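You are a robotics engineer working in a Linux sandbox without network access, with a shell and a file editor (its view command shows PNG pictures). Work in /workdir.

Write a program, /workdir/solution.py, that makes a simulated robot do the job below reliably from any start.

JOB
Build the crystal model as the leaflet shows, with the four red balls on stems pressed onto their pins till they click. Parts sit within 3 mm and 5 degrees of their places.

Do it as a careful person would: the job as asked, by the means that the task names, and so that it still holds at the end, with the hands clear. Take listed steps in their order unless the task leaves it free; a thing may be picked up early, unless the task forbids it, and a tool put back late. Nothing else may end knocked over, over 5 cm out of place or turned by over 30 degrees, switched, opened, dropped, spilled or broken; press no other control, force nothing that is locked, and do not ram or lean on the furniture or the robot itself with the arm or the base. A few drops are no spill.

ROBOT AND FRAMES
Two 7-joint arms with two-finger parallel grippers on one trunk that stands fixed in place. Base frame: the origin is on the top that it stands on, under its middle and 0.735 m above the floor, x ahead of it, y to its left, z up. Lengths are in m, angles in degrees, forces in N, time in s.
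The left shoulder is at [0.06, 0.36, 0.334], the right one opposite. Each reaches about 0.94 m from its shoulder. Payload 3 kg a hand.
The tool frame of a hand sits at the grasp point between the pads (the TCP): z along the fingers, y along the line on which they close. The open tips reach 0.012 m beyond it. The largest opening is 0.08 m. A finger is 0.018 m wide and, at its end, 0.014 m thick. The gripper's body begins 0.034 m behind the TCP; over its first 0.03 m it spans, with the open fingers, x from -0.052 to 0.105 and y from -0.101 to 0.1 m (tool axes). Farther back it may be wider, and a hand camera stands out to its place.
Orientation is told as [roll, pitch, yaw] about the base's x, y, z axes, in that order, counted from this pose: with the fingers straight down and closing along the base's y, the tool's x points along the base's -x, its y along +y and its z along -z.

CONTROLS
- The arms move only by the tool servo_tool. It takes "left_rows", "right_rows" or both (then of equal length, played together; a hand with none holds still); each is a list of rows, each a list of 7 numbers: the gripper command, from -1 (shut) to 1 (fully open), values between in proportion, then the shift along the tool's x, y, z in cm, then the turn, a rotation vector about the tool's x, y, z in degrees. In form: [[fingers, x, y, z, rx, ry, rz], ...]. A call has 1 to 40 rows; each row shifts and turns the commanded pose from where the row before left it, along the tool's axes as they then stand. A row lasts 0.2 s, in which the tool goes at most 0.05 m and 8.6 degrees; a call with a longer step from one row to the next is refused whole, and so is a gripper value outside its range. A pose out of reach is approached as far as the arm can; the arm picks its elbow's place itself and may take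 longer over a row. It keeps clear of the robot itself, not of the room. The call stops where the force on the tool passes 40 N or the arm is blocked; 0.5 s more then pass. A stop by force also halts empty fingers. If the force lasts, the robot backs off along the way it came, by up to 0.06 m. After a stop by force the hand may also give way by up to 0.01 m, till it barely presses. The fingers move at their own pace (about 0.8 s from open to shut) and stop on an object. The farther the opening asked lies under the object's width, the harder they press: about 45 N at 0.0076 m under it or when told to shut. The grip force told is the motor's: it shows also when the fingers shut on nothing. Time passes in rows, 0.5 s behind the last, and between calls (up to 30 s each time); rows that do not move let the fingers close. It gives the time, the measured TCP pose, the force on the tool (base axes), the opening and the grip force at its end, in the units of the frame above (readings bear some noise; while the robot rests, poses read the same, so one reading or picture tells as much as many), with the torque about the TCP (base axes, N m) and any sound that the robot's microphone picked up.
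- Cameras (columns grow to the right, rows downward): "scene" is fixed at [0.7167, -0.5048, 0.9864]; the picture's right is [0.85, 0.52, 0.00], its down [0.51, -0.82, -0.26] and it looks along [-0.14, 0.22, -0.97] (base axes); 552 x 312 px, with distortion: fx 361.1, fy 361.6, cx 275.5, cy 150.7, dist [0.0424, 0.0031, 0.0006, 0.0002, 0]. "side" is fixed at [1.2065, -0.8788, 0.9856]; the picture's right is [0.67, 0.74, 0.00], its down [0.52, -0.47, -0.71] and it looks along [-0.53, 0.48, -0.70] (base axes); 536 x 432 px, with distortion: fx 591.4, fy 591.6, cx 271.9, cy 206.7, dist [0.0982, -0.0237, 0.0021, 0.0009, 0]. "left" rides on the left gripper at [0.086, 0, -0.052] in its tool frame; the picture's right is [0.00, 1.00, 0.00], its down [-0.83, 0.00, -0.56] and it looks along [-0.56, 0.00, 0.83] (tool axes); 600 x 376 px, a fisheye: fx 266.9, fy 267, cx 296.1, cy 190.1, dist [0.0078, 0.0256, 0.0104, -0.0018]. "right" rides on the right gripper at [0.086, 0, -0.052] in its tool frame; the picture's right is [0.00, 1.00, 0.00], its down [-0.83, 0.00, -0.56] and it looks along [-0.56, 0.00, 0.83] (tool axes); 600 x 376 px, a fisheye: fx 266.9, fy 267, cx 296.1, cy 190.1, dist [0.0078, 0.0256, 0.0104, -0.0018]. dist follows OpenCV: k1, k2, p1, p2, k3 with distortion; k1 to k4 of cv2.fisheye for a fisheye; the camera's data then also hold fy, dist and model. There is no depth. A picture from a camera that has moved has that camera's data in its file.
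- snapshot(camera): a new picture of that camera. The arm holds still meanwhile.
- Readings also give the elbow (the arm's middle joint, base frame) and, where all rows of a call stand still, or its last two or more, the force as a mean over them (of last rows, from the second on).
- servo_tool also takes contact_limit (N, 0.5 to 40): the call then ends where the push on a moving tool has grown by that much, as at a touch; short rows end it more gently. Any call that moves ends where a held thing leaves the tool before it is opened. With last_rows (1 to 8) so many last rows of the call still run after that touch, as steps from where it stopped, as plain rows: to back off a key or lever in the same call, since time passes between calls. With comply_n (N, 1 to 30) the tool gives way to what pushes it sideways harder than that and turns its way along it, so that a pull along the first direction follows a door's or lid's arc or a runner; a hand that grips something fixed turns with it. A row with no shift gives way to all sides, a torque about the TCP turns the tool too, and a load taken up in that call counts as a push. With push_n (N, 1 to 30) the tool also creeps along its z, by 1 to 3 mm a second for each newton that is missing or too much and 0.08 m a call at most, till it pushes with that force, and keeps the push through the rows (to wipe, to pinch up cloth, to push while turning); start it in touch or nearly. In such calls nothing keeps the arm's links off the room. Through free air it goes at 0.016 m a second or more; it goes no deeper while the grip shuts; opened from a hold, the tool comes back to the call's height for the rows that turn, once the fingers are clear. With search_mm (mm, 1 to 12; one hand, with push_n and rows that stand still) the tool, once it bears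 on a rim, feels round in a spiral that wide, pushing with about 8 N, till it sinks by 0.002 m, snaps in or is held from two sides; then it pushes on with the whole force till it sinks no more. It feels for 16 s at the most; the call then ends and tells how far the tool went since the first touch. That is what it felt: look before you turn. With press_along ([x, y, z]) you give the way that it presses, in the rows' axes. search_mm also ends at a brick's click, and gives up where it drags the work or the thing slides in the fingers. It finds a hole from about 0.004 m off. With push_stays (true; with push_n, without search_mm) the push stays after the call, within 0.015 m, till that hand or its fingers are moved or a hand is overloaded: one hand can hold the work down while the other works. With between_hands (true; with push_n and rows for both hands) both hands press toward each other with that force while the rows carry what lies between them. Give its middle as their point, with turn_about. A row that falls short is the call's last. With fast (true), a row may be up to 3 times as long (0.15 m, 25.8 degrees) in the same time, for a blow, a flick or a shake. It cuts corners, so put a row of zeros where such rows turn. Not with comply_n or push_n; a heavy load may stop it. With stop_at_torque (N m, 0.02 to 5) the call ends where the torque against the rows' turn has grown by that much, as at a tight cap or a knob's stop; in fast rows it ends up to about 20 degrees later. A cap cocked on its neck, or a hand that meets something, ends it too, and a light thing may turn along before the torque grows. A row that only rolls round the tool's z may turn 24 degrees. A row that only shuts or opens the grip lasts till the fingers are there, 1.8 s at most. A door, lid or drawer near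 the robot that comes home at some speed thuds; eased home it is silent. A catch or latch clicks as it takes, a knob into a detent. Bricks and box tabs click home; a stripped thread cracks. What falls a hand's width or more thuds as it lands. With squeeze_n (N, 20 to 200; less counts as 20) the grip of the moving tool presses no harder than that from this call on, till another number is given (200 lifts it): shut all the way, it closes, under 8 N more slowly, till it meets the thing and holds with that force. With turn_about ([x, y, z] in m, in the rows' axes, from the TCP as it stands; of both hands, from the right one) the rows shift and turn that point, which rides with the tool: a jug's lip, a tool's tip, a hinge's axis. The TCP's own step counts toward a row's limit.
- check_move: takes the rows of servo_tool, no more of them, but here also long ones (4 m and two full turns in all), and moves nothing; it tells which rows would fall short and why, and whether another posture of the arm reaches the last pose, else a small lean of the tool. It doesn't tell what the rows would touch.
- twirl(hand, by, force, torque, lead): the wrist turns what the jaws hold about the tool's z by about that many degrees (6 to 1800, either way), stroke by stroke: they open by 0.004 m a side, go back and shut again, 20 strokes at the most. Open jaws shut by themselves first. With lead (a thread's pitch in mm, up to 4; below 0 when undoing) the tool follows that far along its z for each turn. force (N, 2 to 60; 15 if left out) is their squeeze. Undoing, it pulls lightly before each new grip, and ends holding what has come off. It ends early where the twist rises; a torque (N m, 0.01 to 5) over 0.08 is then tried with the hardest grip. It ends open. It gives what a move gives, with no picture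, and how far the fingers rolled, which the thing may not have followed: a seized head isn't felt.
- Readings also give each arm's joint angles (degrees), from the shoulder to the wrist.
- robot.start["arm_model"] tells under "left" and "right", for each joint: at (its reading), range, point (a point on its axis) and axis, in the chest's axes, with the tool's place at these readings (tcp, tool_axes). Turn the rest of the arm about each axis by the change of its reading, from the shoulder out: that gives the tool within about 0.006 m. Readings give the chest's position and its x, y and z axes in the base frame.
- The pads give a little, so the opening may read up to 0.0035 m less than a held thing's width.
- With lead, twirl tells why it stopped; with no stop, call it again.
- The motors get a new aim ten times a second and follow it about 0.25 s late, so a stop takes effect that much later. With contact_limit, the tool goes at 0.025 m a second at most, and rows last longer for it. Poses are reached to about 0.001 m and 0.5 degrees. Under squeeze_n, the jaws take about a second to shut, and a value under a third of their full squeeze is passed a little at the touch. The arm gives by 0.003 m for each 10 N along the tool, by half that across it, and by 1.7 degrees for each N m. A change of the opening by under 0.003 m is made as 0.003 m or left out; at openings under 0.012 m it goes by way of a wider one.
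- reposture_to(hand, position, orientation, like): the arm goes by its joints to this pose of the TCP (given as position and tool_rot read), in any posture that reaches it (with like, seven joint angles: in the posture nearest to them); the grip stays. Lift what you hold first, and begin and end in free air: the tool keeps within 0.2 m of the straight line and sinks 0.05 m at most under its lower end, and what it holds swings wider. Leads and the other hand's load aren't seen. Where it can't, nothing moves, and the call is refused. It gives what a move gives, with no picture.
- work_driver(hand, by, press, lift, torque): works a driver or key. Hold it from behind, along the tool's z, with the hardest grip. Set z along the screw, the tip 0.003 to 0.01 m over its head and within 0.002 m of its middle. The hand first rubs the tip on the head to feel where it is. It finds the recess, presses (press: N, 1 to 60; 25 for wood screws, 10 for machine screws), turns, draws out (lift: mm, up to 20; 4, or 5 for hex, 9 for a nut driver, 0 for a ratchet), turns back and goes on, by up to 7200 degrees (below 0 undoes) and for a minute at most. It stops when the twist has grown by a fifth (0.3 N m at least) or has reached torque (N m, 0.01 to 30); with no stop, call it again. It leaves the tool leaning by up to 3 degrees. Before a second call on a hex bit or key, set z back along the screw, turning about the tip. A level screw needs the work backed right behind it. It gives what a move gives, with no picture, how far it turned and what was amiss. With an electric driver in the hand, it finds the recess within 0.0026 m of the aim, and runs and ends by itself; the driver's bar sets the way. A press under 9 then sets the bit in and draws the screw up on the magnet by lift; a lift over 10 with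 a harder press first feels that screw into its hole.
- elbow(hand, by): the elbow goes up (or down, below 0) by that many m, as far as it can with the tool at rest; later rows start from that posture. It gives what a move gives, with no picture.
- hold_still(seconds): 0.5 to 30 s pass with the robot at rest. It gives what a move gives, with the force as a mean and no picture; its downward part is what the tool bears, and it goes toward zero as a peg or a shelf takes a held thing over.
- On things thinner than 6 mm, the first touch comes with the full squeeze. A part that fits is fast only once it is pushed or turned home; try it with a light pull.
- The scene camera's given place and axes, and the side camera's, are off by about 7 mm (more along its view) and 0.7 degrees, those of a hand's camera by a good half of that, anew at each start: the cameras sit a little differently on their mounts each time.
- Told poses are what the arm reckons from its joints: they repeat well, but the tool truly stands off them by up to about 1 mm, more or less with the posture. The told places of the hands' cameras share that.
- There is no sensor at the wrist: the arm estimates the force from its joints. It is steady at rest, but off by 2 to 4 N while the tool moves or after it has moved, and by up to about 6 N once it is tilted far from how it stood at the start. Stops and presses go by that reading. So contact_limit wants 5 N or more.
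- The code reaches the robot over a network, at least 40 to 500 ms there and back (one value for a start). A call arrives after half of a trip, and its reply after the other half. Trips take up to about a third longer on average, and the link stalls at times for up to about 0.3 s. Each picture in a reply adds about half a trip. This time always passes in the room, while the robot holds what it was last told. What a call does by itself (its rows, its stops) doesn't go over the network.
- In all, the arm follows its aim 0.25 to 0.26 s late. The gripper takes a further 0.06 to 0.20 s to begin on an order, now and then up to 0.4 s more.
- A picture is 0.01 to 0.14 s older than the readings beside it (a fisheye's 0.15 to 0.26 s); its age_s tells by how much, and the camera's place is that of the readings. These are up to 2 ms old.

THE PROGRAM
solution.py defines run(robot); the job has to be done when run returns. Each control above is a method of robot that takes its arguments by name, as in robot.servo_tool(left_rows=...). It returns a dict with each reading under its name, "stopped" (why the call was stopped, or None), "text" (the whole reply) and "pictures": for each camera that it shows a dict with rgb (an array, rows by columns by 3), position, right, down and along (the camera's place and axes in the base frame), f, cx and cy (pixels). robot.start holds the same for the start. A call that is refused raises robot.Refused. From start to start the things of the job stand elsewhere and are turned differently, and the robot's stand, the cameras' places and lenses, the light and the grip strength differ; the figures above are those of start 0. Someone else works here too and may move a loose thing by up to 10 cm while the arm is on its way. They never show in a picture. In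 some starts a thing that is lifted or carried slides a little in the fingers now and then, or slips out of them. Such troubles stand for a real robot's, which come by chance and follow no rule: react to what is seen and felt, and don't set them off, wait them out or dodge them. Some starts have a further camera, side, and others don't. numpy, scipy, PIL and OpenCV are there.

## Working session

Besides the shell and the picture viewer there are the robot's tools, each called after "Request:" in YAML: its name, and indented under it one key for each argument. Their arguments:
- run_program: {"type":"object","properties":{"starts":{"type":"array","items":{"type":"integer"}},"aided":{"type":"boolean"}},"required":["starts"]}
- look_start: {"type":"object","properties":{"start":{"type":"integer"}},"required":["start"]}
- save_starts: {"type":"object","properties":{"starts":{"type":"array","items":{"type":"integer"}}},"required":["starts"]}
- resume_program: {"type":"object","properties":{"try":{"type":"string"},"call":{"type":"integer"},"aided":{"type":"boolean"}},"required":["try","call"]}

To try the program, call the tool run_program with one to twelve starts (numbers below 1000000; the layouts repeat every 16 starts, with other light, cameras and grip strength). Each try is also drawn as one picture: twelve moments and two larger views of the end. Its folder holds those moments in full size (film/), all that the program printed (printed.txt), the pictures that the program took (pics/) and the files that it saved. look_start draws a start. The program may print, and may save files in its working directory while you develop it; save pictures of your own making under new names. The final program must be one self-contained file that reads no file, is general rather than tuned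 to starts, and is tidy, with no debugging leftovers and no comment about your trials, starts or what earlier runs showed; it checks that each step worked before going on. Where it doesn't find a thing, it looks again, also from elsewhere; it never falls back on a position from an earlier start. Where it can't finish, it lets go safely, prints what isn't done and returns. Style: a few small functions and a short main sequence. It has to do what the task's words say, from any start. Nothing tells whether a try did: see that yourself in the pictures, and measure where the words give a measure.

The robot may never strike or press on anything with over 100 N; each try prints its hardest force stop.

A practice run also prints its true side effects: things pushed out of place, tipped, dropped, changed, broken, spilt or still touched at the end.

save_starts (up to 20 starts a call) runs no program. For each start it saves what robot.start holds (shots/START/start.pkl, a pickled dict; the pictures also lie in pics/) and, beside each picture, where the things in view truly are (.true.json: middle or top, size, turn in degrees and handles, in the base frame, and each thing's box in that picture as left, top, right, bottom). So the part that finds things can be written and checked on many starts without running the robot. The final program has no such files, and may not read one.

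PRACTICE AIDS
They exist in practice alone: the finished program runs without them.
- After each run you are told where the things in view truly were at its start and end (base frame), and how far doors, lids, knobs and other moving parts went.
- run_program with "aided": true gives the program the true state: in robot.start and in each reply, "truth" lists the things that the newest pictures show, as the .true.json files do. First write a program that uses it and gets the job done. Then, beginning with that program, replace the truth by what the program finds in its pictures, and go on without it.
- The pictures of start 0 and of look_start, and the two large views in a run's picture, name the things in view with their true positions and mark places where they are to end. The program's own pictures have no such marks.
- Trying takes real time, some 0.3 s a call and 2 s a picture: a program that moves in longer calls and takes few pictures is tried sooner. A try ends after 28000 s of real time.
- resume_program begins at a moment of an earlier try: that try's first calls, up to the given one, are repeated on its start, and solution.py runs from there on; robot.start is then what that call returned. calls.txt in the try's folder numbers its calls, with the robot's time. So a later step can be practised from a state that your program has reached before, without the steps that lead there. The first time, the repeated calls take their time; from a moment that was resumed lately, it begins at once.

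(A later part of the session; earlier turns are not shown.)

Request:
run_program:
  starts: [46,47,48,49,50,51,52,53,54,55,56,57]

```text
start 46: the program ran to its end; ended at 777 s after 396 calls; force stops 0; side effects: none; picture: runs/014_start46/film.png
truly, at the start (base frame, m): strontium ball middle [0.742, -0.362, 0.027], turned 19.0 degrees; spacer tube middle [0.219, -0.251, 0.044], turned 5.0 degrees; strontium ball middle [0.718, -0.294, 0.027], turned 19.0 degrees; strontium ball middle [0.81, -0.338, 0.027], turned 19.0 degrees; spacer tube middle [0.268, -0.247, 0.044], turned 5.0 degrees; strontium ball middle [0.786, -0.27, 0.027], turned 19.0 degrees; strontium ball middle [0.878, -0.314, 0.027], turned 19.0 degrees; spacer tube middle [0.366, -0.239, 0.044], turned 5.0 degrees; strontium ball middle [0.854, -0.246, 0.027], turned 19.0 degrees; strontium ball middle [0.946, -0.29, 0.027], turned 19.0 degrees; spacer tube middle [0.415, -0.234, 0.044], turned 5.0 degrees; strontium ball middle [0.922, -0.222, 0.027], turned 19.0 degrees; oxygen ball middle [0.694, -0.226, 0.022], turned 19.0 degrees; oxygen ball middle [0.762, -0.202, 0.022], turned 19.0 degrees; titanium ball middle [0.317, -0.243, 0.049], turned 5.0 degrees; oxygen stem middle [0.216, -0.171, 0.053], turned 95.0 degrees
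truly, at the end (base frame, m): strontium ball middle [0.605, -0.185, 0.041], turned 34.0 degrees; spacer tube middle [0.605, -0.295, 0.096], turned 16.0 degrees; strontium ball middle [0.496, -0.185, 0.041], turned 14.0 degrees; strontium ball middle [0.605, -0.295, 0.041], turned 33.0 degrees; spacer tube middle [0.495, -0.296, 0.096], turned 26.0 degrees; strontium ball middle [0.496, -0.295, 0.041], turned 28.0 degrees; strontium ball middle [0.606, -0.185, 0.151], turned -74.0 degrees; spacer tube middle [0.605, -0.185, 0.096], turned 14.0 degrees; strontium ball middle [0.495, -0.185, 0.151], turned -63.0 degrees; strontium ball middle [0.605, -0.295, 0.151], turned -107.0 degrees; spacer tube middle [0.495, -0.185, 0.096], turned 50.0 degrees; strontium ball middle [0.496, -0.295, 0.151], turned -79.0 degrees; oxygen ball middle [0.551, -0.239, 0.041], turned -7.0 degrees; oxygen ball middle [0.551, -0.24, 0.151], turned 37.0 degrees; titanium ball middle [0.551, -0.24, 0.096], turned 41.0 degrees; oxygen stem middle [0.55, -0.295, 0.067], turned -47.0 degrees

start 47: the program ran to its end; ended at 1000 s after 455 calls; force stops 0; side effects: none; picture: runs/014_start47/film.png
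truly, at the start (base frame, m): strontium ball middle [0.741, -0.37, 0.027], turned 6.0 degrees; spacer tube middle [0.205, -0.361, 0.044], turned -3.0 degrees; strontium ball middle [0.733, -0.298, 0.027], turned 6.0 degrees; strontium ball middle [0.813, -0.362, 0.027], turned 6.0 degrees; spacer tube middle [0.254, -0.364, 0.044], turned -3.0 degrees; strontium ball middle [0.805, -0.29, 0.027], turned 6.0 degrees; strontium ball middle [0.884, -0.354, 0.027], turned 6.0 degrees; spacer tube middle [0.352, -0.369, 0.044], turned -3.0 degrees; strontium ball middle [0.876, -0.283, 0.027], turned 6.0 degrees; strontium ball middle [0.956, -0.346, 0.027], turned 6.0 degrees; spacer tube middle [0.401, -0.372, 0.044], turned -3.0 degrees; strontium ball middle [0.948, -0.275, 0.027], turned 6.0 degrees; oxygen ball middle [0.725, -0.227, 0.022], turned 6.0 degrees; oxygen ball middle [0.797, -0.219, 0.022], turned 6.0 degrees; titanium ball middle [0.303, -0.366, 0.049], turned -3.0 degrees; oxygen stem middle [0.212, -0.282, 0.053], turned 87.0 degrees
truly, at the end (base frame, m): strontium ball middle [0.495, -0.185, 0.041], turned 24.0 degrees; spacer tube middle [0.605, -0.295, 0.096], turned 46.0 degrees; strontium ball middle [0.605, -0.184, 0.041], turned 84.0 degrees; strontium ball middle [0.605, -0.296, 0.041], turned 22.0 degrees; spacer tube middle [0.495, -0.294, 0.096], turned 54.0 degrees; strontium ball middle [0.495, -0.295, 0.041], turned 16.0 degrees; strontium ball middle [0.605, -0.185, 0.151], turned -114.0 degrees; spacer tube middle [0.605, -0.185, 0.096], turned -4.0 degrees; strontium ball middle [0.495, -0.185, 0.151], turned -89.0 degrees; strontium ball middle [0.605, -0.295, 0.151], turned -115.0 degrees; spacer tube middle [0.495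, -0.184, 0.096], turned 13.0 degrees; strontium ball middle [0.496, -0.295, 0.151], turned -100.0 degrees; oxygen ball middle [0.55, -0.24, 0.041], turned 27.0 degrees; oxygen ball middle [0.55, -0.239, 0.151], turned 25.0 degrees; titanium ball middle [0.55, -0.241, 0.096], turned 11.0 degrees; oxygen stem middle [0.55, -0.295, 0.067], turned -50.0 degrees
Starting afresh, since the arm did not get where it was sent (stopped in row 4 (right hand): the held thing left the tool; the commanded pose is now the measured one).

start 48: the program ran to its end; ended at 849 s after 432 calls; force stops 0; side effects: none; picture: runs/014_start48/film.png
truly, at the start (base frame, m): strontium ball middle [0.688, -0.318, 0.027], turned 2.0 degrees; spacer tube middle [0.209, -0.271, 0.044], turned 5.0 degrees; strontium ball middle [0.686, -0.246, 0.027], turned 2.0 degrees; strontium ball middle [0.76, -0.315, 0.027], turned 2.0 degrees; spacer tube middle [0.258, -0.267, 0.044], turned 5.0 degrees; strontium ball middle [0.758, -0.243, 0.027], turned 2.0 degrees; strontium ball middle [0.832, -0.313, 0.027], turned 2.0 degrees; spacer tube middle [0.355, -0.258, 0.044], turned 5.0 degrees; strontium ball middle [0.83, -0.241, 0.027], turned 2.0 degrees; strontium ball middle [0.904, -0.31, 0.027], turned 2.0 degrees; spacer tube middle [0.404, -0.254, 0.044], turned 5.0 degrees; strontium ball middle [0.902, -0.238, 0.027], turned 2.0 degrees; oxygen ball middle [0.683, -0.174, 0.022], turned 2.0 degrees; oxygen ball middle [0.755, -0.172, 0.022], turned 2.0 degrees; titanium ball middle [0.307, -0.263, 0.049], turned 5.0 degrees; oxygen stem middle [0.205, -0.191, 0.053], turned 95.0 degrees
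truly, at the end (base frame, m): strontium ball middle [0.495, -0.185, 0.041], turned 103.0 degrees; spacer tube middle [0.605, -0.295, 0.096], turned 6.0 degrees; strontium ball middle [0.606, -0.185, 0.041], turned 82.0 degrees; strontium ball middle [0.495, -0.295, 0.041], turned 13.0 degrees; spacer tube middle [0.495, -0.294, 0.096], turned 25.0 degrees; strontium ball middle [0.605, -0.295, 0.041], turned 23.0 degrees; strontium ball middle [0.495, -0.185, 0.151], turned 14.0 degrees; spacer tube middle [0.605, -0.184, 0.096], turned 18.0 degrees; strontium ball middle [0.605, -0.185, 0.151], turned 49.0 degrees; strontium ball middle [0.495, -0.295, 0.151], turned -90.0 degrees; spacer tube middle [0.496, -0.185, 0.096], turned 39.0 degrees; strontium ball middle [0.605, -0.296, 0.151], turned -110.0 degrees; oxygen ball middle [0.55, -0.24, 0.151], turned 1.0 degrees; oxygen ball middle [0.55, -0.24, 0.041], turned 14.0 degrees; titanium ball middle [0.549, -0.24, 0.096], turned 12.0 degrees; oxygen stem middle [0.55, -0.295, 0.067], turned -45.0 degrees
Starting afresh, since the arm did not get where it was sent (stopped in row 9 (right hand): the held thing left the tool; the commanded pose is now the measured one).

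start 49: the program ran to its end; ended at 779 s after 394 calls; force stops 0; side effects: none; picture: runs/014_start49/film.png
truly, at the start (base frame, m): strontium ball middle [0.687, -0.373, 0.027], turned 1.0 degrees; spacer tube middle [0.185, -0.326, 0.044], turned 9.0 degrees; strontium ball middle [0.685, -0.301, 0.027], turned 1.0 degrees; strontium ball middle [0.759, -0.371, 0.027], turned 1.0 degrees; spacer tube middle [0.234, -0.318, 0.044], turned 9.0 degrees; strontium ball middle [0.757, -0.299, 0.027], turned 1.0 degrees; strontium ball middle [0.831, -0.369, 0.027], turned 1.0 degrees; spacer tube middle [0.331, -0.303, 0.044], turned 9.0 degrees; strontium ball middle [0.829, -0.297, 0.027], turned 1.0 degrees; strontium ball middle [0.903, -0.368, 0.027], turned 1.0 degrees; spacer tube middle [0.379, -0.295, 0.044], turned 9.0 degrees; strontium ball middle [0.901, -0.296, 0.027], turned 1.0 degrees; oxygen ball middle [0.683, -0.229, 0.022], turned 1.0 degrees; oxygen ball middle [0.755, -0.227, 0.022], turned 1.0 degrees; titanium ball middle [0.282, -0.311, 0.049], turned 9.0 degrees; oxygen stem middle [0.176, -0.247, 0.053], turned 99.0 degrees
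truly, at the end (base frame, m): strontium ball middle [0.606, -0.295, 0.041], turned -14.0 degrees; spacer tube middle [0.606, -0.295, 0.096], turned -4.0 degrees; strontium ball middle [0.496, -0.185, 0.041], turned 26.0 degrees; strontium ball middle [0.606, -0.185, 0.041], turned 16.0 degrees; spacer tube middle [0.495, -0.295, 0.096], turned 31.0 degrees; strontium ball middle [0.495, -0.295, 0.041], turned 11.0 degrees; strontium ball middle [0.495, -0.184, 0.151], turned 17.0 degrees; spacer tube middle [0.605, -0.186, 0.096], turned 37.0 degrees; strontium ball middle [0.606, -0.185, 0.151], turned 12.0 degrees; strontium ball middle [0.605, -0.296, 0.151], turned -87.0 degrees; spacer tube middle [0.495, -0.185, 0.096], turned 16.0 degrees; strontium ball middle [0.496, -0.295, 0.151], turned -93.0 degrees; oxygen ball middle [0.551, -0.239, 0.151], turned -101.0 degrees; oxygen ball middle [0.551, -0.24, 0.041], turned 36.0 degrees; titanium ball middle [0.55, -0.24, 0.096], turned 72.0 degrees; oxygen stem middle [0.55, -0.295, 0.067], turned -35.0 degrees

start 50: the program ran to its end; ended at 744 s after 395 calls; force stops 0; side effects: none; picture: runs/014_start50/film.png
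truly, at the start (base frame, m): strontium ball middle [0.715, -0.335, 0.027], turned -1.0 degrees; spacer tube middle [0.187, -0.35, 0.044], turned 23.0 degrees; strontium ball middle [0.716, -0.263, 0.027], turned -1.0 degrees; strontium ball middle [0.787, -0.336, 0.027], turned -1.0 degrees; spacer tube middle [0.232, -0.331, 0.044], turned 23.0 degrees; strontium ball middle [0.788, -0.264, 0.027], turned -1.0 degrees; strontium ball middle [0.859, -0.337, 0.027], turned -1.0 degrees; spacer tube middle [0.322, -0.292, 0.044], turned 23.0 degrees; strontium ball middle [0.86, -0.265, 0.027], turned -1.0 degrees; strontium ball middle [0.931, -0.338, 0.027], turned -1.0 degrees; spacer tube middle [0.367, -0.273, 0.044], turned 23.0 degrees; strontium ball middle [0.932, -0.266, 0.027], turned -1.0 degrees; oxygen ball middle [0.716, -0.191, 0.022], turned -1.0 degrees; oxygen ball middle [0.788, -0.192, 0.022], turned -1.0 degrees; titanium ball middle [0.277, -0.311, 0.049], turned 23.0 degrees; oxygen stem middle [0.158, -0.275, 0.053], turned 113.0 degrees
truly, at the end (base frame, m): strontium ball middle [0.496, -0.186, 0.041], turned 12.0 degrees; spacer tube middle [0.605, -0.296, 0.096], turned 10.0 degrees; strontium ball middle [0.607, -0.187, 0.041], turned 22.0 degrees; strontium ball middle [0.496, -0.295, 0.041], turned 12.0 degrees; spacer tube middle [0.495, -0.295, 0.096], turned 79.0 degrees; strontium ball middle [0.606, -0.296, 0.041], turned 22.0 degrees; strontium ball middle [0.497, -0.186, 0.151], turned -62.0 degrees; spacer tube middle [0.606, -0.187, 0.096], turned 33.0 degrees; strontium ball middle [0.606, -0.187, 0.151], turned -68.0 degrees; strontium ball middle [0.605, -0.297, 0.151], turned -122.0 degrees; spacer tube middle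 [0.496, -0.186, 0.096], turned 33.0 degrees; strontium ball middle [0.495, -0.296, 0.151], turned -51.0 degrees; oxygen ball middle [0.55, -0.241, 0.041], turned 31.0 degrees; oxygen ball middle [0.551, -0.24, 0.151], turned 1.0 degrees; titanium ball middle [0.551, -0.24, 0.096], turned 72.0 degrees; oxygen stem middle [0.551, -0.296, 0.067], turned -19.0 degrees

start 51: the program ran to its end; ended at 752 s after 406 calls; force stops 0; side effects: none; picture: runs/014_start51/film.png
truly, at the start (base frame, m): strontium ball middle [0.702, -0.284, 0.027], turned 2.0 degrees; spacer tube middle [0.171, -0.261, 0.044], turned -14.0 degrees; strontium ball middle [0.7, -0.212, 0.027], turned 2.0 degrees; strontium ball middle [0.774, -0.282, 0.027], turned 2.0 degrees; spacer tube middle [0.219, -0.273, 0.044], turned -14.0 degrees; strontium ball middle [0.772, -0.21, 0.027], turned 2.0 degrees; strontium ball middle [0.846, -0.279, 0.027], turned 2.0 degrees; spacer tube middle [0.314, -0.296, 0.044], turned -14.0 degrees; strontium ball middle [0.843, -0.207, 0.027], turned 2.0 degrees; strontium ball middle [0.918, -0.276, 0.027], turned 2.0 degrees; spacer tube middle [0.362, -0.307, 0.044], turned -14.0 degrees; strontium ball middle [0.915, -0.204, 0.027], turned 2.0 degrees; oxygen ball middle [0.697, -0.14, 0.022], turned 2.0 degrees; oxygen ball middle [0.769, -0.138, 0.022], turned 2.0 degrees; titanium ball middle [0.267, -0.284, 0.049], turned -14.0 degrees; oxygen stem middle [0.193, -0.184, 0.053], turned 76.0 degrees
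truly, at the end (base frame, m): strontium ball middle [0.495, -0.295, 0.041], turned 10.0 degrees; spacer tube middle [0.605, -0.295, 0.096], turned -15.0 degrees; strontium ball middle [0.495, -0.184, 0.041], turned 19.0 degrees; strontium ball middle [0.605, -0.184, 0.041], turned 11.0 degrees; spacer tube middle [0.495, -0.295, 0.096], turned -3.0 degrees; strontium ball middle [0.605, -0.295, 0.041], turned 21.0 degrees; strontium ball middle [0.495, -0.185, 0.151], turned 11.0 degrees; spacer tube middle [0.605, -0.184, 0.096], turned 7.0 degrees; strontium ball middle [0.605, -0.185, 0.151], turned -69.0 degrees; strontium ball middle [0.605, -0.295, 0.151], turned -109.0 degrees; spacer tube middle [0.495, -0.185, 0.096], turned 9.0 degrees; strontium ball middle [0.496, -0.295, 0.151], turned -83.0 degrees; oxygen ball middle [0.55, -0.239, 0.041], turned 17.0 degrees; oxygen ball middle [0.551, -0.239, 0.151], turned 0.0 degrees; titanium ball middle [0.551, -0.239, 0.096], turned -21.0 degrees; oxygen stem middle [0.55, -0.295, 0.067], turned -52.0 degrees

start 52: the program ran to its end; ended at 892 s after 395 calls; force stops 0; side effects: none; picture: runs/014_start52/film.png
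truly, at the start (base frame, m): strontium ball middle [0.705, -0.329, 0.027], turned -3.0 degrees; spacer tube middle [0.204, -0.291, 0.044], turned -8.0 degrees; strontium ball middle [0.709, -0.257, 0.027], turned -3.0 degrees; strontium ball middle [0.777, -0.332, 0.027], turned -3.0 degrees; spacer tube middle [0.252, -0.298, 0.044], turned -8.0 degrees; strontium ball middle [0.781, -0.261, 0.027], turned -3.0 degrees; strontium ball middle [0.849, -0.336, 0.027], turned -3.0 degrees; spacer tube middle [0.349, -0.311, 0.044], turned -8.0 degrees; strontium ball middle [0.853, -0.264, 0.027], turned -3.0 degrees; strontium ball middle [0.921, -0.34, 0.027], turned -3.0 degrees; spacer tube middle [0.398, -0.318, 0.044], turned -8.0 degrees; strontium ball middle [0.925, -0.268, 0.027], turned -3.0 degrees; oxygen ball middle [0.713, -0.185, 0.022], turned -3.0 degrees; oxygen ball middle [0.785, -0.189, 0.022], turned -3.0 degrees; titanium ball middle [0.301, -0.305, 0.049], turned -8.0 degrees; oxygen stem middle [0.218, -0.212, 0.053], turned 82.0 degrees
truly, at the end (base frame, m): strontium ball middle [0.496, -0.185, 0.041], turned 26.0 degrees; spacer tube middle [0.605, -0.295, 0.096], turned 12.0 degrees; strontium ball middle [0.605, -0.185, 0.041], turned 18.0 degrees; strontium ball middle [0.496, -0.295, 0.041], turned 10.0 degrees; spacer tube middle [0.496, -0.295, 0.096], turned 13.0 degrees; strontium ball middle [0.606, -0.294, 0.041], turned 19.0 degrees; strontium ball middle [0.496, -0.185, 0.151], turned 10.0 degrees; spacer tube middle [0.605, -0.185, 0.096], turned -2.0 degrees; strontium ball middle [0.604, -0.185, 0.151], turned -70.0 degrees; strontium ball middle [0.606, -0.295, 0.151], turned -94.0 degrees; spacer tube middle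 [0.496, -0.185, 0.096], turned 5.0 degrees; strontium ball middle [0.496, -0.295, 0.151], turned -84.0 degrees; oxygen ball middle [0.551, -0.24, 0.041], turned 14.0 degrees; oxygen ball middle [0.55, -0.24, 0.151], turned -1.0 degrees; titanium ball middle [0.55, -0.24, 0.096], turned 10.0 degrees; oxygen stem middle [0.55, -0.295, 0.067], turned -51.0 degrees

start 53: the program ran to its end; ended at 809 s after 421 calls; force stops 0; side effects: none; picture: runs/014_start53/film.png
truly, at the start (base frame, m): strontium ball middle [0.713, -0.361, 0.027], turned -6.0 degrees; spacer tube middle [0.168, -0.361, 0.044], turned 1.0 degrees; strontium ball middle [0.721, -0.29, 0.027], turned -6.0 degrees; strontium ball middle [0.785, -0.369, 0.027], turned -6.0 degrees; spacer tube middle [0.217, -0.36, 0.044], turned 1.0 degrees; strontium ball middle [0.793, -0.297, 0.027], turned -6.0 degrees; strontium ball middle [0.856, -0.377, 0.027], turned -6.0 degrees; spacer tube middle [0.315, -0.358, 0.044], turned 1.0 degrees; strontium ball middle [0.864, -0.305, 0.027], turned -6.0 degrees; strontium ball middle [0.928, -0.384, 0.027], turned -6.0 degrees; spacer tube middle [0.364, -0.357, 0.044], turned 1.0 degrees; strontium ball middle [0.936, -0.313, 0.027], turned -6.0 degrees; oxygen ball middle [0.729, -0.218, 0.022], turned -6.0 degrees; oxygen ball middle [0.8, -0.226, 0.022], turned -6.0 degrees; titanium ball middle [0.266, -0.359, 0.049], turned 1.0 degrees; oxygen stem middle [0.17, -0.28, 0.053], turned 91.0 degrees
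truly, at the end (base frame, m): strontium ball middle [0.496, -0.185, 0.041], turned 9.0 degrees; spacer tube middle [0.605, -0.295, 0.096], turned -11.0 degrees; strontium ball middle [0.605, -0.185, 0.041], turned 4.0 degrees; strontium ball middle [0.495, -0.294, 0.041], turned 9.0 degrees; spacer tube middle [0.495, -0.295, 0.096], turned 73.0 degrees; strontium ball middle [0.605, -0.295, 0.041], turned 4.0 degrees; strontium ball middle [0.495, -0.185, 0.151], turned -65.0 degrees; spacer tube middle [0.605, -0.186, 0.096], turned 23.0 degrees; strontium ball middle [0.605, -0.186, 0.151], turned -70.0 degrees; strontium ball middle [0.605, -0.295, 0.151], turned -110.0 degrees; spacer tube middle [0.496, -0.185, 0.096], turned 9.0 degrees; strontium ball middle [0.495, -0.296, 0.151], turned -69.0 degrees; oxygen ball middle [0.55, -0.24, 0.041], turned 26.0 degrees; oxygen ball middle [0.55, -0.24, 0.151], turned 14.0 degrees; titanium ball middle [0.55, -0.24, 0.096], turned 61.0 degrees; oxygen stem middle [0.55, -0.295, 0.067], turned -50.0 degrees
Starting afresh, since no spacer tube is where the hand can take it.

start 54: the program ran to its end; ended at 744 s after 400 calls; force stops 0; side effects: none; picture: runs/014_start54/film.png
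truly, at the start (base frame, m): strontium ball middle [0.699, -0.315, 0.027], turned -21.0 degrees; spacer tube middle [0.225, -0.349, 0.044], turned 28.0 degrees; strontium ball middle [0.724, -0.248, 0.027], turned -21.0 degrees; strontium ball middle [0.766, -0.341, 0.027], turned -21.0 degrees; spacer tube middle [0.269, -0.326, 0.044], turned 28.0 degrees; strontium ball middle [0.792, -0.273, 0.027], turned -21.0 degrees; strontium ball middle [0.833, -0.366, 0.027], turned -21.0 degrees; spacer tube middle [0.356, -0.281, 0.044], turned 28.0 degrees; strontium ball middle [0.859, -0.299, 0.027], turned -21.0 degrees; strontium ball middle [0.901, -0.392, 0.027], turned -21.0 degrees; spacer tube middle [0.399, -0.259, 0.044], turned 28.0 degrees; strontium ball middle [0.926, -0.324, 0.027], turned -21.0 degrees; oxygen ball middle [0.75, -0.18, 0.022], turned -21.0 degrees; oxygen ball middle [0.817, -0.206, 0.022], turned -21.0 degrees; titanium ball middle [0.312, -0.304, 0.049], turned 28.0 degrees; oxygen stem middle [0.191, -0.277, 0.053], turned 118.0 degrees
truly, at the end (base frame, m): strontium ball middle [0.495, -0.185, 0.041], turned 4.0 degrees; spacer tube middle [0.605, -0.294, 0.096], turned 47.0 degrees; strontium ball middle [0.605, -0.185, 0.041], turned 14.0 degrees; strontium ball middle [0.496, -0.294, 0.041], turned 8.0 degrees; spacer tube middle [0.495, -0.295, 0.096], turned 12.0 degrees; strontium ball middle [0.606, -0.295, 0.041], turned 6.0 degrees; strontium ball middle [0.495, -0.185, 0.151], turned 10.0 degrees; spacer tube middle [0.605, -0.185, 0.096], turned 46.0 degrees; strontium ball middle [0.606, -0.185, 0.151], turned -85.0 degrees; strontium ball middle [0.496, -0.295, 0.151], turned -107.0 degrees; spacer tube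 middle [0.495, -0.185, 0.096], turned 54.0 degrees; strontium ball middle [0.605, -0.295, 0.151], turned -128.0 degrees; oxygen ball middle [0.55, -0.24, 0.041], turned -5.0 degrees; oxygen ball middle [0.551, -0.24, 0.151], turned -2.0 degrees; titanium ball middle [0.55, -0.24, 0.096], turned 33.0 degrees; oxygen stem middle [0.55, -0.295, 0.067], turned -19.0 degrees

start 55: the program ran to its end; ended at 813 s after 396 calls; force stops 0; side effects: none; picture: runs/014_start55/film.png
truly, at the start (base frame, m): strontium ball middle [0.72, -0.294, 0.027], turned -2.0 degrees; spacer tube middle [0.168, -0.322, 0.044], turned -6.0 degrees; strontium ball middle [0.723, -0.222, 0.027], turned -2.0 degrees; strontium ball middle [0.792, -0.296, 0.027], turned -2.0 degrees; spacer tube middle [0.217, -0.326, 0.044], turned -6.0 degrees; strontium ball middle [0.795, -0.224, 0.027], turned -2.0 degrees; strontium ball middle [0.864, -0.298, 0.027], turned -2.0 degrees; spacer tube middle [0.315, -0.336, 0.044], turned -6.0 degrees; strontium ball middle [0.867, -0.226, 0.027], turned -2.0 degrees; strontium ball middle [0.936, -0.301, 0.027], turned -2.0 degrees; spacer tube middle [0.363, -0.34, 0.044], turned -6.0 degrees; strontium ball middle [0.939, -0.229, 0.027], turned -2.0 degrees; oxygen ball middle [0.725, -0.15, 0.022], turned -2.0 degrees; oxygen ball middle [0.797, -0.152, 0.022], turned -2.0 degrees; titanium ball middle [0.266, -0.331, 0.049], turned -6.0 degrees; oxygen stem middle [0.179, -0.242, 0.053], turned 84.0 degrees
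truly, at the end (base frame, m): strontium ball middle [0.495, -0.184, 0.041], turned 8.0 degrees; spacer tube middle [0.605, -0.295, 0.096], turned -21.0 degrees; strontium ball middle [0.606, -0.185, 0.041], turned 16.0 degrees; strontium ball middle [0.495, -0.294, 0.041], turned 7.0 degrees; spacer tube middle [0.496, -0.295, 0.096], turned 57.0 degrees; strontium ball middle [0.605, -0.294, 0.041], turned 19.0 degrees; strontium ball middle [0.496, -0.185, 0.151], turned -66.0 degrees; spacer tube middle [0.605, -0.185, 0.096], turned 9.0 degrees; strontium ball middle [0.606, -0.184, 0.151], turned -102.0 degrees; strontium ball middle [0.495, -0.295, 0.151], turned -111.0 degrees; spacer tube middle [0.495, -0.185, 0.096], turned 12.0 degrees; strontium ball middle [0.605, -0.295, 0.151], turned -130.0 degrees; oxygen ball middle [0.55, -0.239, 0.041], turned -2.0 degrees; oxygen ball middle [0.55, -0.239, 0.151], turned -3.0 degrees; titanium ball middle [0.55, -0.239, 0.096], turned 61.0 degrees; oxygen stem middle [0.55, -0.295, 0.067], turned -50.0 degrees

start 56: the program ran to its end; ended at 847 s after 395 calls; force stops 0; side effects: none; picture: runs/014_start56/film.png
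truly, at the start (base frame, m): strontium ball middle [0.722, -0.36, 0.027], turned 11.0 degrees; spacer tube middle [0.219, -0.245, 0.044], turned 6.0 degrees; strontium ball middle [0.708, -0.29, 0.027], turned 11.0 degrees; strontium ball middle [0.792, -0.346, 0.027], turned 11.0 degrees; spacer tube middle [0.268, -0.241, 0.044], turned 6.0 degrees; strontium ball middle [0.778, -0.276, 0.027], turned 11.0 degrees; strontium ball middle [0.863, -0.332, 0.027], turned 11.0 degrees; spacer tube middle [0.365, -0.231, 0.044], turned 6.0 degrees; strontium ball middle [0.849, -0.262, 0.027], turned 11.0 degrees; strontium ball middle [0.934, -0.318, 0.027], turned 11.0 degrees; spacer tube middle [0.414, -0.227, 0.044], turned 6.0 degrees; strontium ball middle [0.919, -0.247, 0.027], turned 11.0 degrees; oxygen ball middle [0.694, -0.219, 0.022], turned 11.0 degrees; oxygen ball middle [0.764, -0.205, 0.022], turned 11.0 degrees; titanium ball middle [0.316, -0.236, 0.049], turned 6.0 degrees; oxygen stem middle [0.214, -0.166, 0.053], turned 96.0 degrees
truly, at the end (base frame, m): strontium ball middle [0.496, -0.185, 0.041], turned 25.0 degrees; spacer tube middle [0.605, -0.295, 0.096], turned 18.0 degrees; strontium ball middle [0.605, -0.185, 0.041], turned 20.0 degrees; strontium ball middle [0.606, -0.295, 0.041], turned 26.0 degrees; spacer tube middle [0.495, -0.295, 0.096], turned 26.0 degrees; strontium ball middle [0.496, -0.295, 0.041], turned 20.0 degrees; strontium ball middle [0.606, -0.184, 0.151], turned -65.0 degrees; spacer tube middle [0.606, -0.184, 0.096], turned 11.0 degrees; strontium ball middle [0.495, -0.184, 0.151], turned 19.0 degrees; strontium ball middle [0.606, -0.295, 0.151], turned -111.0 degrees; spacer tube middle [0.495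, -0.185, 0.096], turned 49.0 degrees; strontium ball middle [0.496, -0.294, 0.151], turned -71.0 degrees; oxygen ball middle [0.55, -0.239, 0.041], turned -16.0 degrees; oxygen ball middle [0.551, -0.24, 0.151], turned 29.0 degrees; titanium ball middle [0.551, -0.24, 0.096], turned 39.0 degrees; oxygen stem middle [0.55, -0.295, 0.067], turned -15.0 degrees

start 57: the program ran to its end; ended at 991 s after 502 calls; force stops 0; side effects: none; picture: runs/014_start57/film.png
truly, at the start (base frame, m): strontium ball middle [0.722, -0.396, 0.027], turned 4.0 degrees; spacer tube middle [0.176, -0.263, 0.044], turned -24.0 degrees; strontium ball middle [0.717, -0.324, 0.027], turned 4.0 degrees; strontium ball middle [0.793, -0.391, 0.027], turned 4.0 degrees; spacer tube middle [0.221, -0.283, 0.044], turned -24.0 degrees; strontium ball middle [0.789, -0.32, 0.027], turned 4.0 degrees; strontium ball middle [0.865, -0.387, 0.027], turned 4.0 degrees; spacer tube middle [0.31, -0.322, 0.044], turned -24.0 degrees; strontium ball middle [0.86, -0.315, 0.027], turned 4.0 degrees; strontium ball middle [0.937, -0.382, 0.027], turned 4.0 degrees; spacer tube middle [0.355, -0.342, 0.044], turned -24.0 degrees; strontium ball middle [0.932, -0.31, 0.027], turned 4.0 degrees; oxygen ball middle [0.712, -0.253, 0.022], turned 4.0 degrees; oxygen ball middle [0.784, -0.248, 0.022], turned 4.0 degrees; titanium ball middle [0.266, -0.302, 0.049], turned -24.0 degrees; oxygen stem middle [0.211, -0.191, 0.053], turned 66.0 degrees
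truly, at the end (base frame, m): strontium ball middle [0.495, -0.185, 0.041], turned 24.0 degrees; spacer tube middle [0.605, -0.294, 0.096], turned -19.0 degrees; strontium ball middle [0.605, -0.184, 0.041], turned 107.0 degrees; strontium ball middle [0.605, -0.295, 0.041], turned 22.0 degrees; spacer tube middle [0.495, -0.294, 0.096], turned 38.0 degrees; strontium ball middle [0.495, -0.295, 0.041], turned 16.0 degrees; strontium ball middle [0.605, -0.185, 0.151], turned -69.0 degrees; spacer tube middle [0.605, -0.185, 0.096], turned -9.0 degrees; strontium ball middle [0.495, -0.185, 0.151], turned -61.0 degrees; strontium ball middle [0.605, -0.295, 0.151], turned -112.0 degrees; spacer tube middle [0.495, -0.185, 0.096], turned 13.0 degrees; strontium ball middle [0.495, -0.295, 0.151], turned -60.0 degrees; oxygen ball middle [0.55, -0.239, 0.151], turned 100.0 degrees; oxygen ball middle [0.551, -0.24, 0.041], turned 43.0 degrees; titanium ball middle [0.55, -0.239, 0.096], turned -24.0 degrees; oxygen stem middle [0.55, -0.295, 0.067], turned 133.0 degrees
Starting afresh, since the arm did not get where it was sent (stopped in row 3 (right hand): the held thing left the tool; the commanded pose is now the measured one).
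Starting afresh, since the red ball on a stem has to be gripped another way.
```

```bash
cd /workdir && cp -r src old/src2 && python3 dev/anom.py 014 | head -150
```

```text
===== 014_start46 slots 19 real time 1.5e+03 cpu 116 | 
15 green t=632  green ball [855.0 -246.7 27.0] [143.1 10.0 0.00] short 0 
   #49 hover [-0.55 -0.95 -0.01] share 0.438
18 green t=730  green ball [947.2 -291.2 27.0] [184.4 42.0 0.00] short 3.01 
   #58 drift [7.7 8.6]
===== 014_start47 slots 19 real time 1.81e+03 cpu 151 | 
1 green t=111  green ball [733.4 -297.7 27.0] [50.3 -0.0 0.0] short 0 
   #5 move [495.9 -183.8 208.8] [60.0 0.39 0.58]  stopped in row 4 the held thing left the tool; None [-1.7 -0.40 -1.8] [1.5 30.7 4.4 96.5 -2.8 53.2 -43.5]
   #5 ! setback: the arm did not get where it was sent (stopped in row 4 the held thing left the tool; the commanded pose is now the measured one)
   #5 ! survey 1 18 False
3 green t=270  green ball [805.1 -289.8 27.0] [50.4 -0.0 0.0] short 0 
   #14 down to 187 of 147
5 blue t=344  blue ball [302.9 -365.9 81.0] [28.6 20.0 0.0] short 0 
   #19 ! slid [-0.77 0.50 -11.2] 0.359 0.739
   #19 grip [-2.8 0.80 10.5] axis [-0.58 -0.79 -0.21] share 0.739 gap 13.1
9 red t=544  red ball on a stem [212.0 -281.0 82.0] [42.5 50.0 0.0] short 0 
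   #37 down to 108 of 96
   #38 down to 107 of 96
   #38 ! side [-1.1 1.8 3.4] axis [-0.40 -0.00 -0.48] share 0.819
18 green t=954  green ball [956.9 -345.8 27.0] [180.9 42.0 0.00] short 9.02 
   #67 drift [5.8 8.1]
===== 014_start48 slots 19 real time 1.62e+03 cpu 130 | 
0 red t=44.9  red ball [754.8 -170.6 21.5] [45.2 -0.0 0.0] short 3.01 
   #3 down to 176 of 142
16 green t=675  green ball [829.7 -239.9 27.0] [38.9 -0.0 0.0] short 0 
   #55 move [605.9 -184.1 208.5] [60.0 0.24 0.12]  stopped in row 9 the held thing left the tool; thud [-0.60 -0.60 0.60] [7.5 22.1 6.7 107.3 -3.2 50.6 -35.3
   #55 ! setback: the arm did not get where it was sent (stopped in row 9 the held thing left the tool; the commanded pose is now the measured one)
   #55 ! survey 16 3 False
===== 014_start49 slots 19 real time 1.49e+03 cpu 118 | 
===== 014_start50 slots 19 real time 1.47e+03 cpu 118 | 
15 green t=614  green ball [859.4 -336.5 27.0] [121.7 10.0 0.00] short 0 
   #50 ! turned 0.32
   #51 ! turned 0.238
===== 014_start51 slots 19 real time 1.47e+03 cpu 119 | 
15 green t=619  green ball [846.3 -279.0 27.0] [50.9 -0.0 0.0] short 0 
   #52 down to 187 of 151
===== 014_start52 slots 19 real time 1.63e+03 cpu 117 | 
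===== 014_start53 slots 19 real time 1.58e+03 cpu 130 | 
13 spacer t=558  spacer tube [217.1 -360.1 66.0] [19.2 42.0 0.00] short 0 
   #43 ! setback: no spacer tube is where the hand can take it
   #43 ! survey 13 6 False
   #46 move [612.6 -298.3 123.0] [-15.0 69.7 0.60]  stopped in row 16 the force on the tool change None [0.80 -1.9 2.5] [-0.40 63.6 -0.90 50.0 19.9 133.8 18.
   #46 down to 168 of 118
   #47 move [611.6 -298.3 122.9] [-15.0 70.4 0.87]  stopped in row 26 the force on the tool change None [2.2 -1.0 2.6] [-0.80 69.9 0.0 45.8 19.2 132.6 18.0]
===== 014_start54 slots 19 real time 1.45e+03 cpu 118 | 
1 green t=102  green ball [700.2 -314.5 27.0] [34.1 -0.0 0.0] short 0 
   #6 down to 187 of 147
===== 014_start55 slots 19 real time 1.52e+03 cpu 118 | 
13 spacer t=590  spacer tube [168.7 -321.1 66.0] [15.2 70.0 0.00] short 2.73 
   #43 short: row 3, 4 (row 3: the arm would meet the robot's body; short by 0.018 m and 0.0 degrees; no clear posture reaches the last pose from here; it do
   #43 short: row 3, 4 (row 3: the arm would meet the robot's body; short by 0.021 m and 0.0 degrees; no clear posture reaches the last pose from here; it do
   #43 short: row 3, 4 (row 3: the arm would meet the robot's body; short by 0.023 m and 0.0 degrees; no clear posture reaches the last pose from here; it do
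===== 014_start56 slots 19 real time 1.58e+03 cpu 115 | 
===== 014_start57 slots 19 real time 1.84e+03 cpu 167 | 
1 green t=102  green ball [716.7 -323.4 27.0] [48.2 -0.0 0.0] short 0 
   #4 move [715.7 -323.0 86.8] [48.1 0.0 0.0]  stopped in row 3 the held thing left the tool; None [1.1 -1.3 0.80] [0.50 37.5 2.9 102.4 -2.7 40.2 -43.2]
   #4 ! setback: the arm did not get where it was sent (stopped in row 3 the held thing left the tool; the commanded pose is now the measured one)
   #4 ! survey 1 18 False
6 red t=343  red ball on a stem [384.1 -267.6 82.0] [30.9 -0.0 0.0] short 0 
   #21 grip [0.88 0.73 1.1] axis [3.6 0.06 0.01] share 0.917 gap 29
9 red t=501  red ball on a stem [209.9 -191.6 82.0] [33.3 50.0 0.00] short 0 
   #36 down to 109 of 96
   #37 down to 109 of 96
   #37 ! side [-2.6 -3.5 -1.4] axis [3.8 0.28 4.5] share 0.74
   #40 ! parking 6.05 [355.6 -255.4 82.9] [109.6 49.3 9.3] [0.00 -0.00 1.00]
   #40 ! setback: the red ball on a stem has to be gripped another way
   #40 ! survey 9 10 False
```

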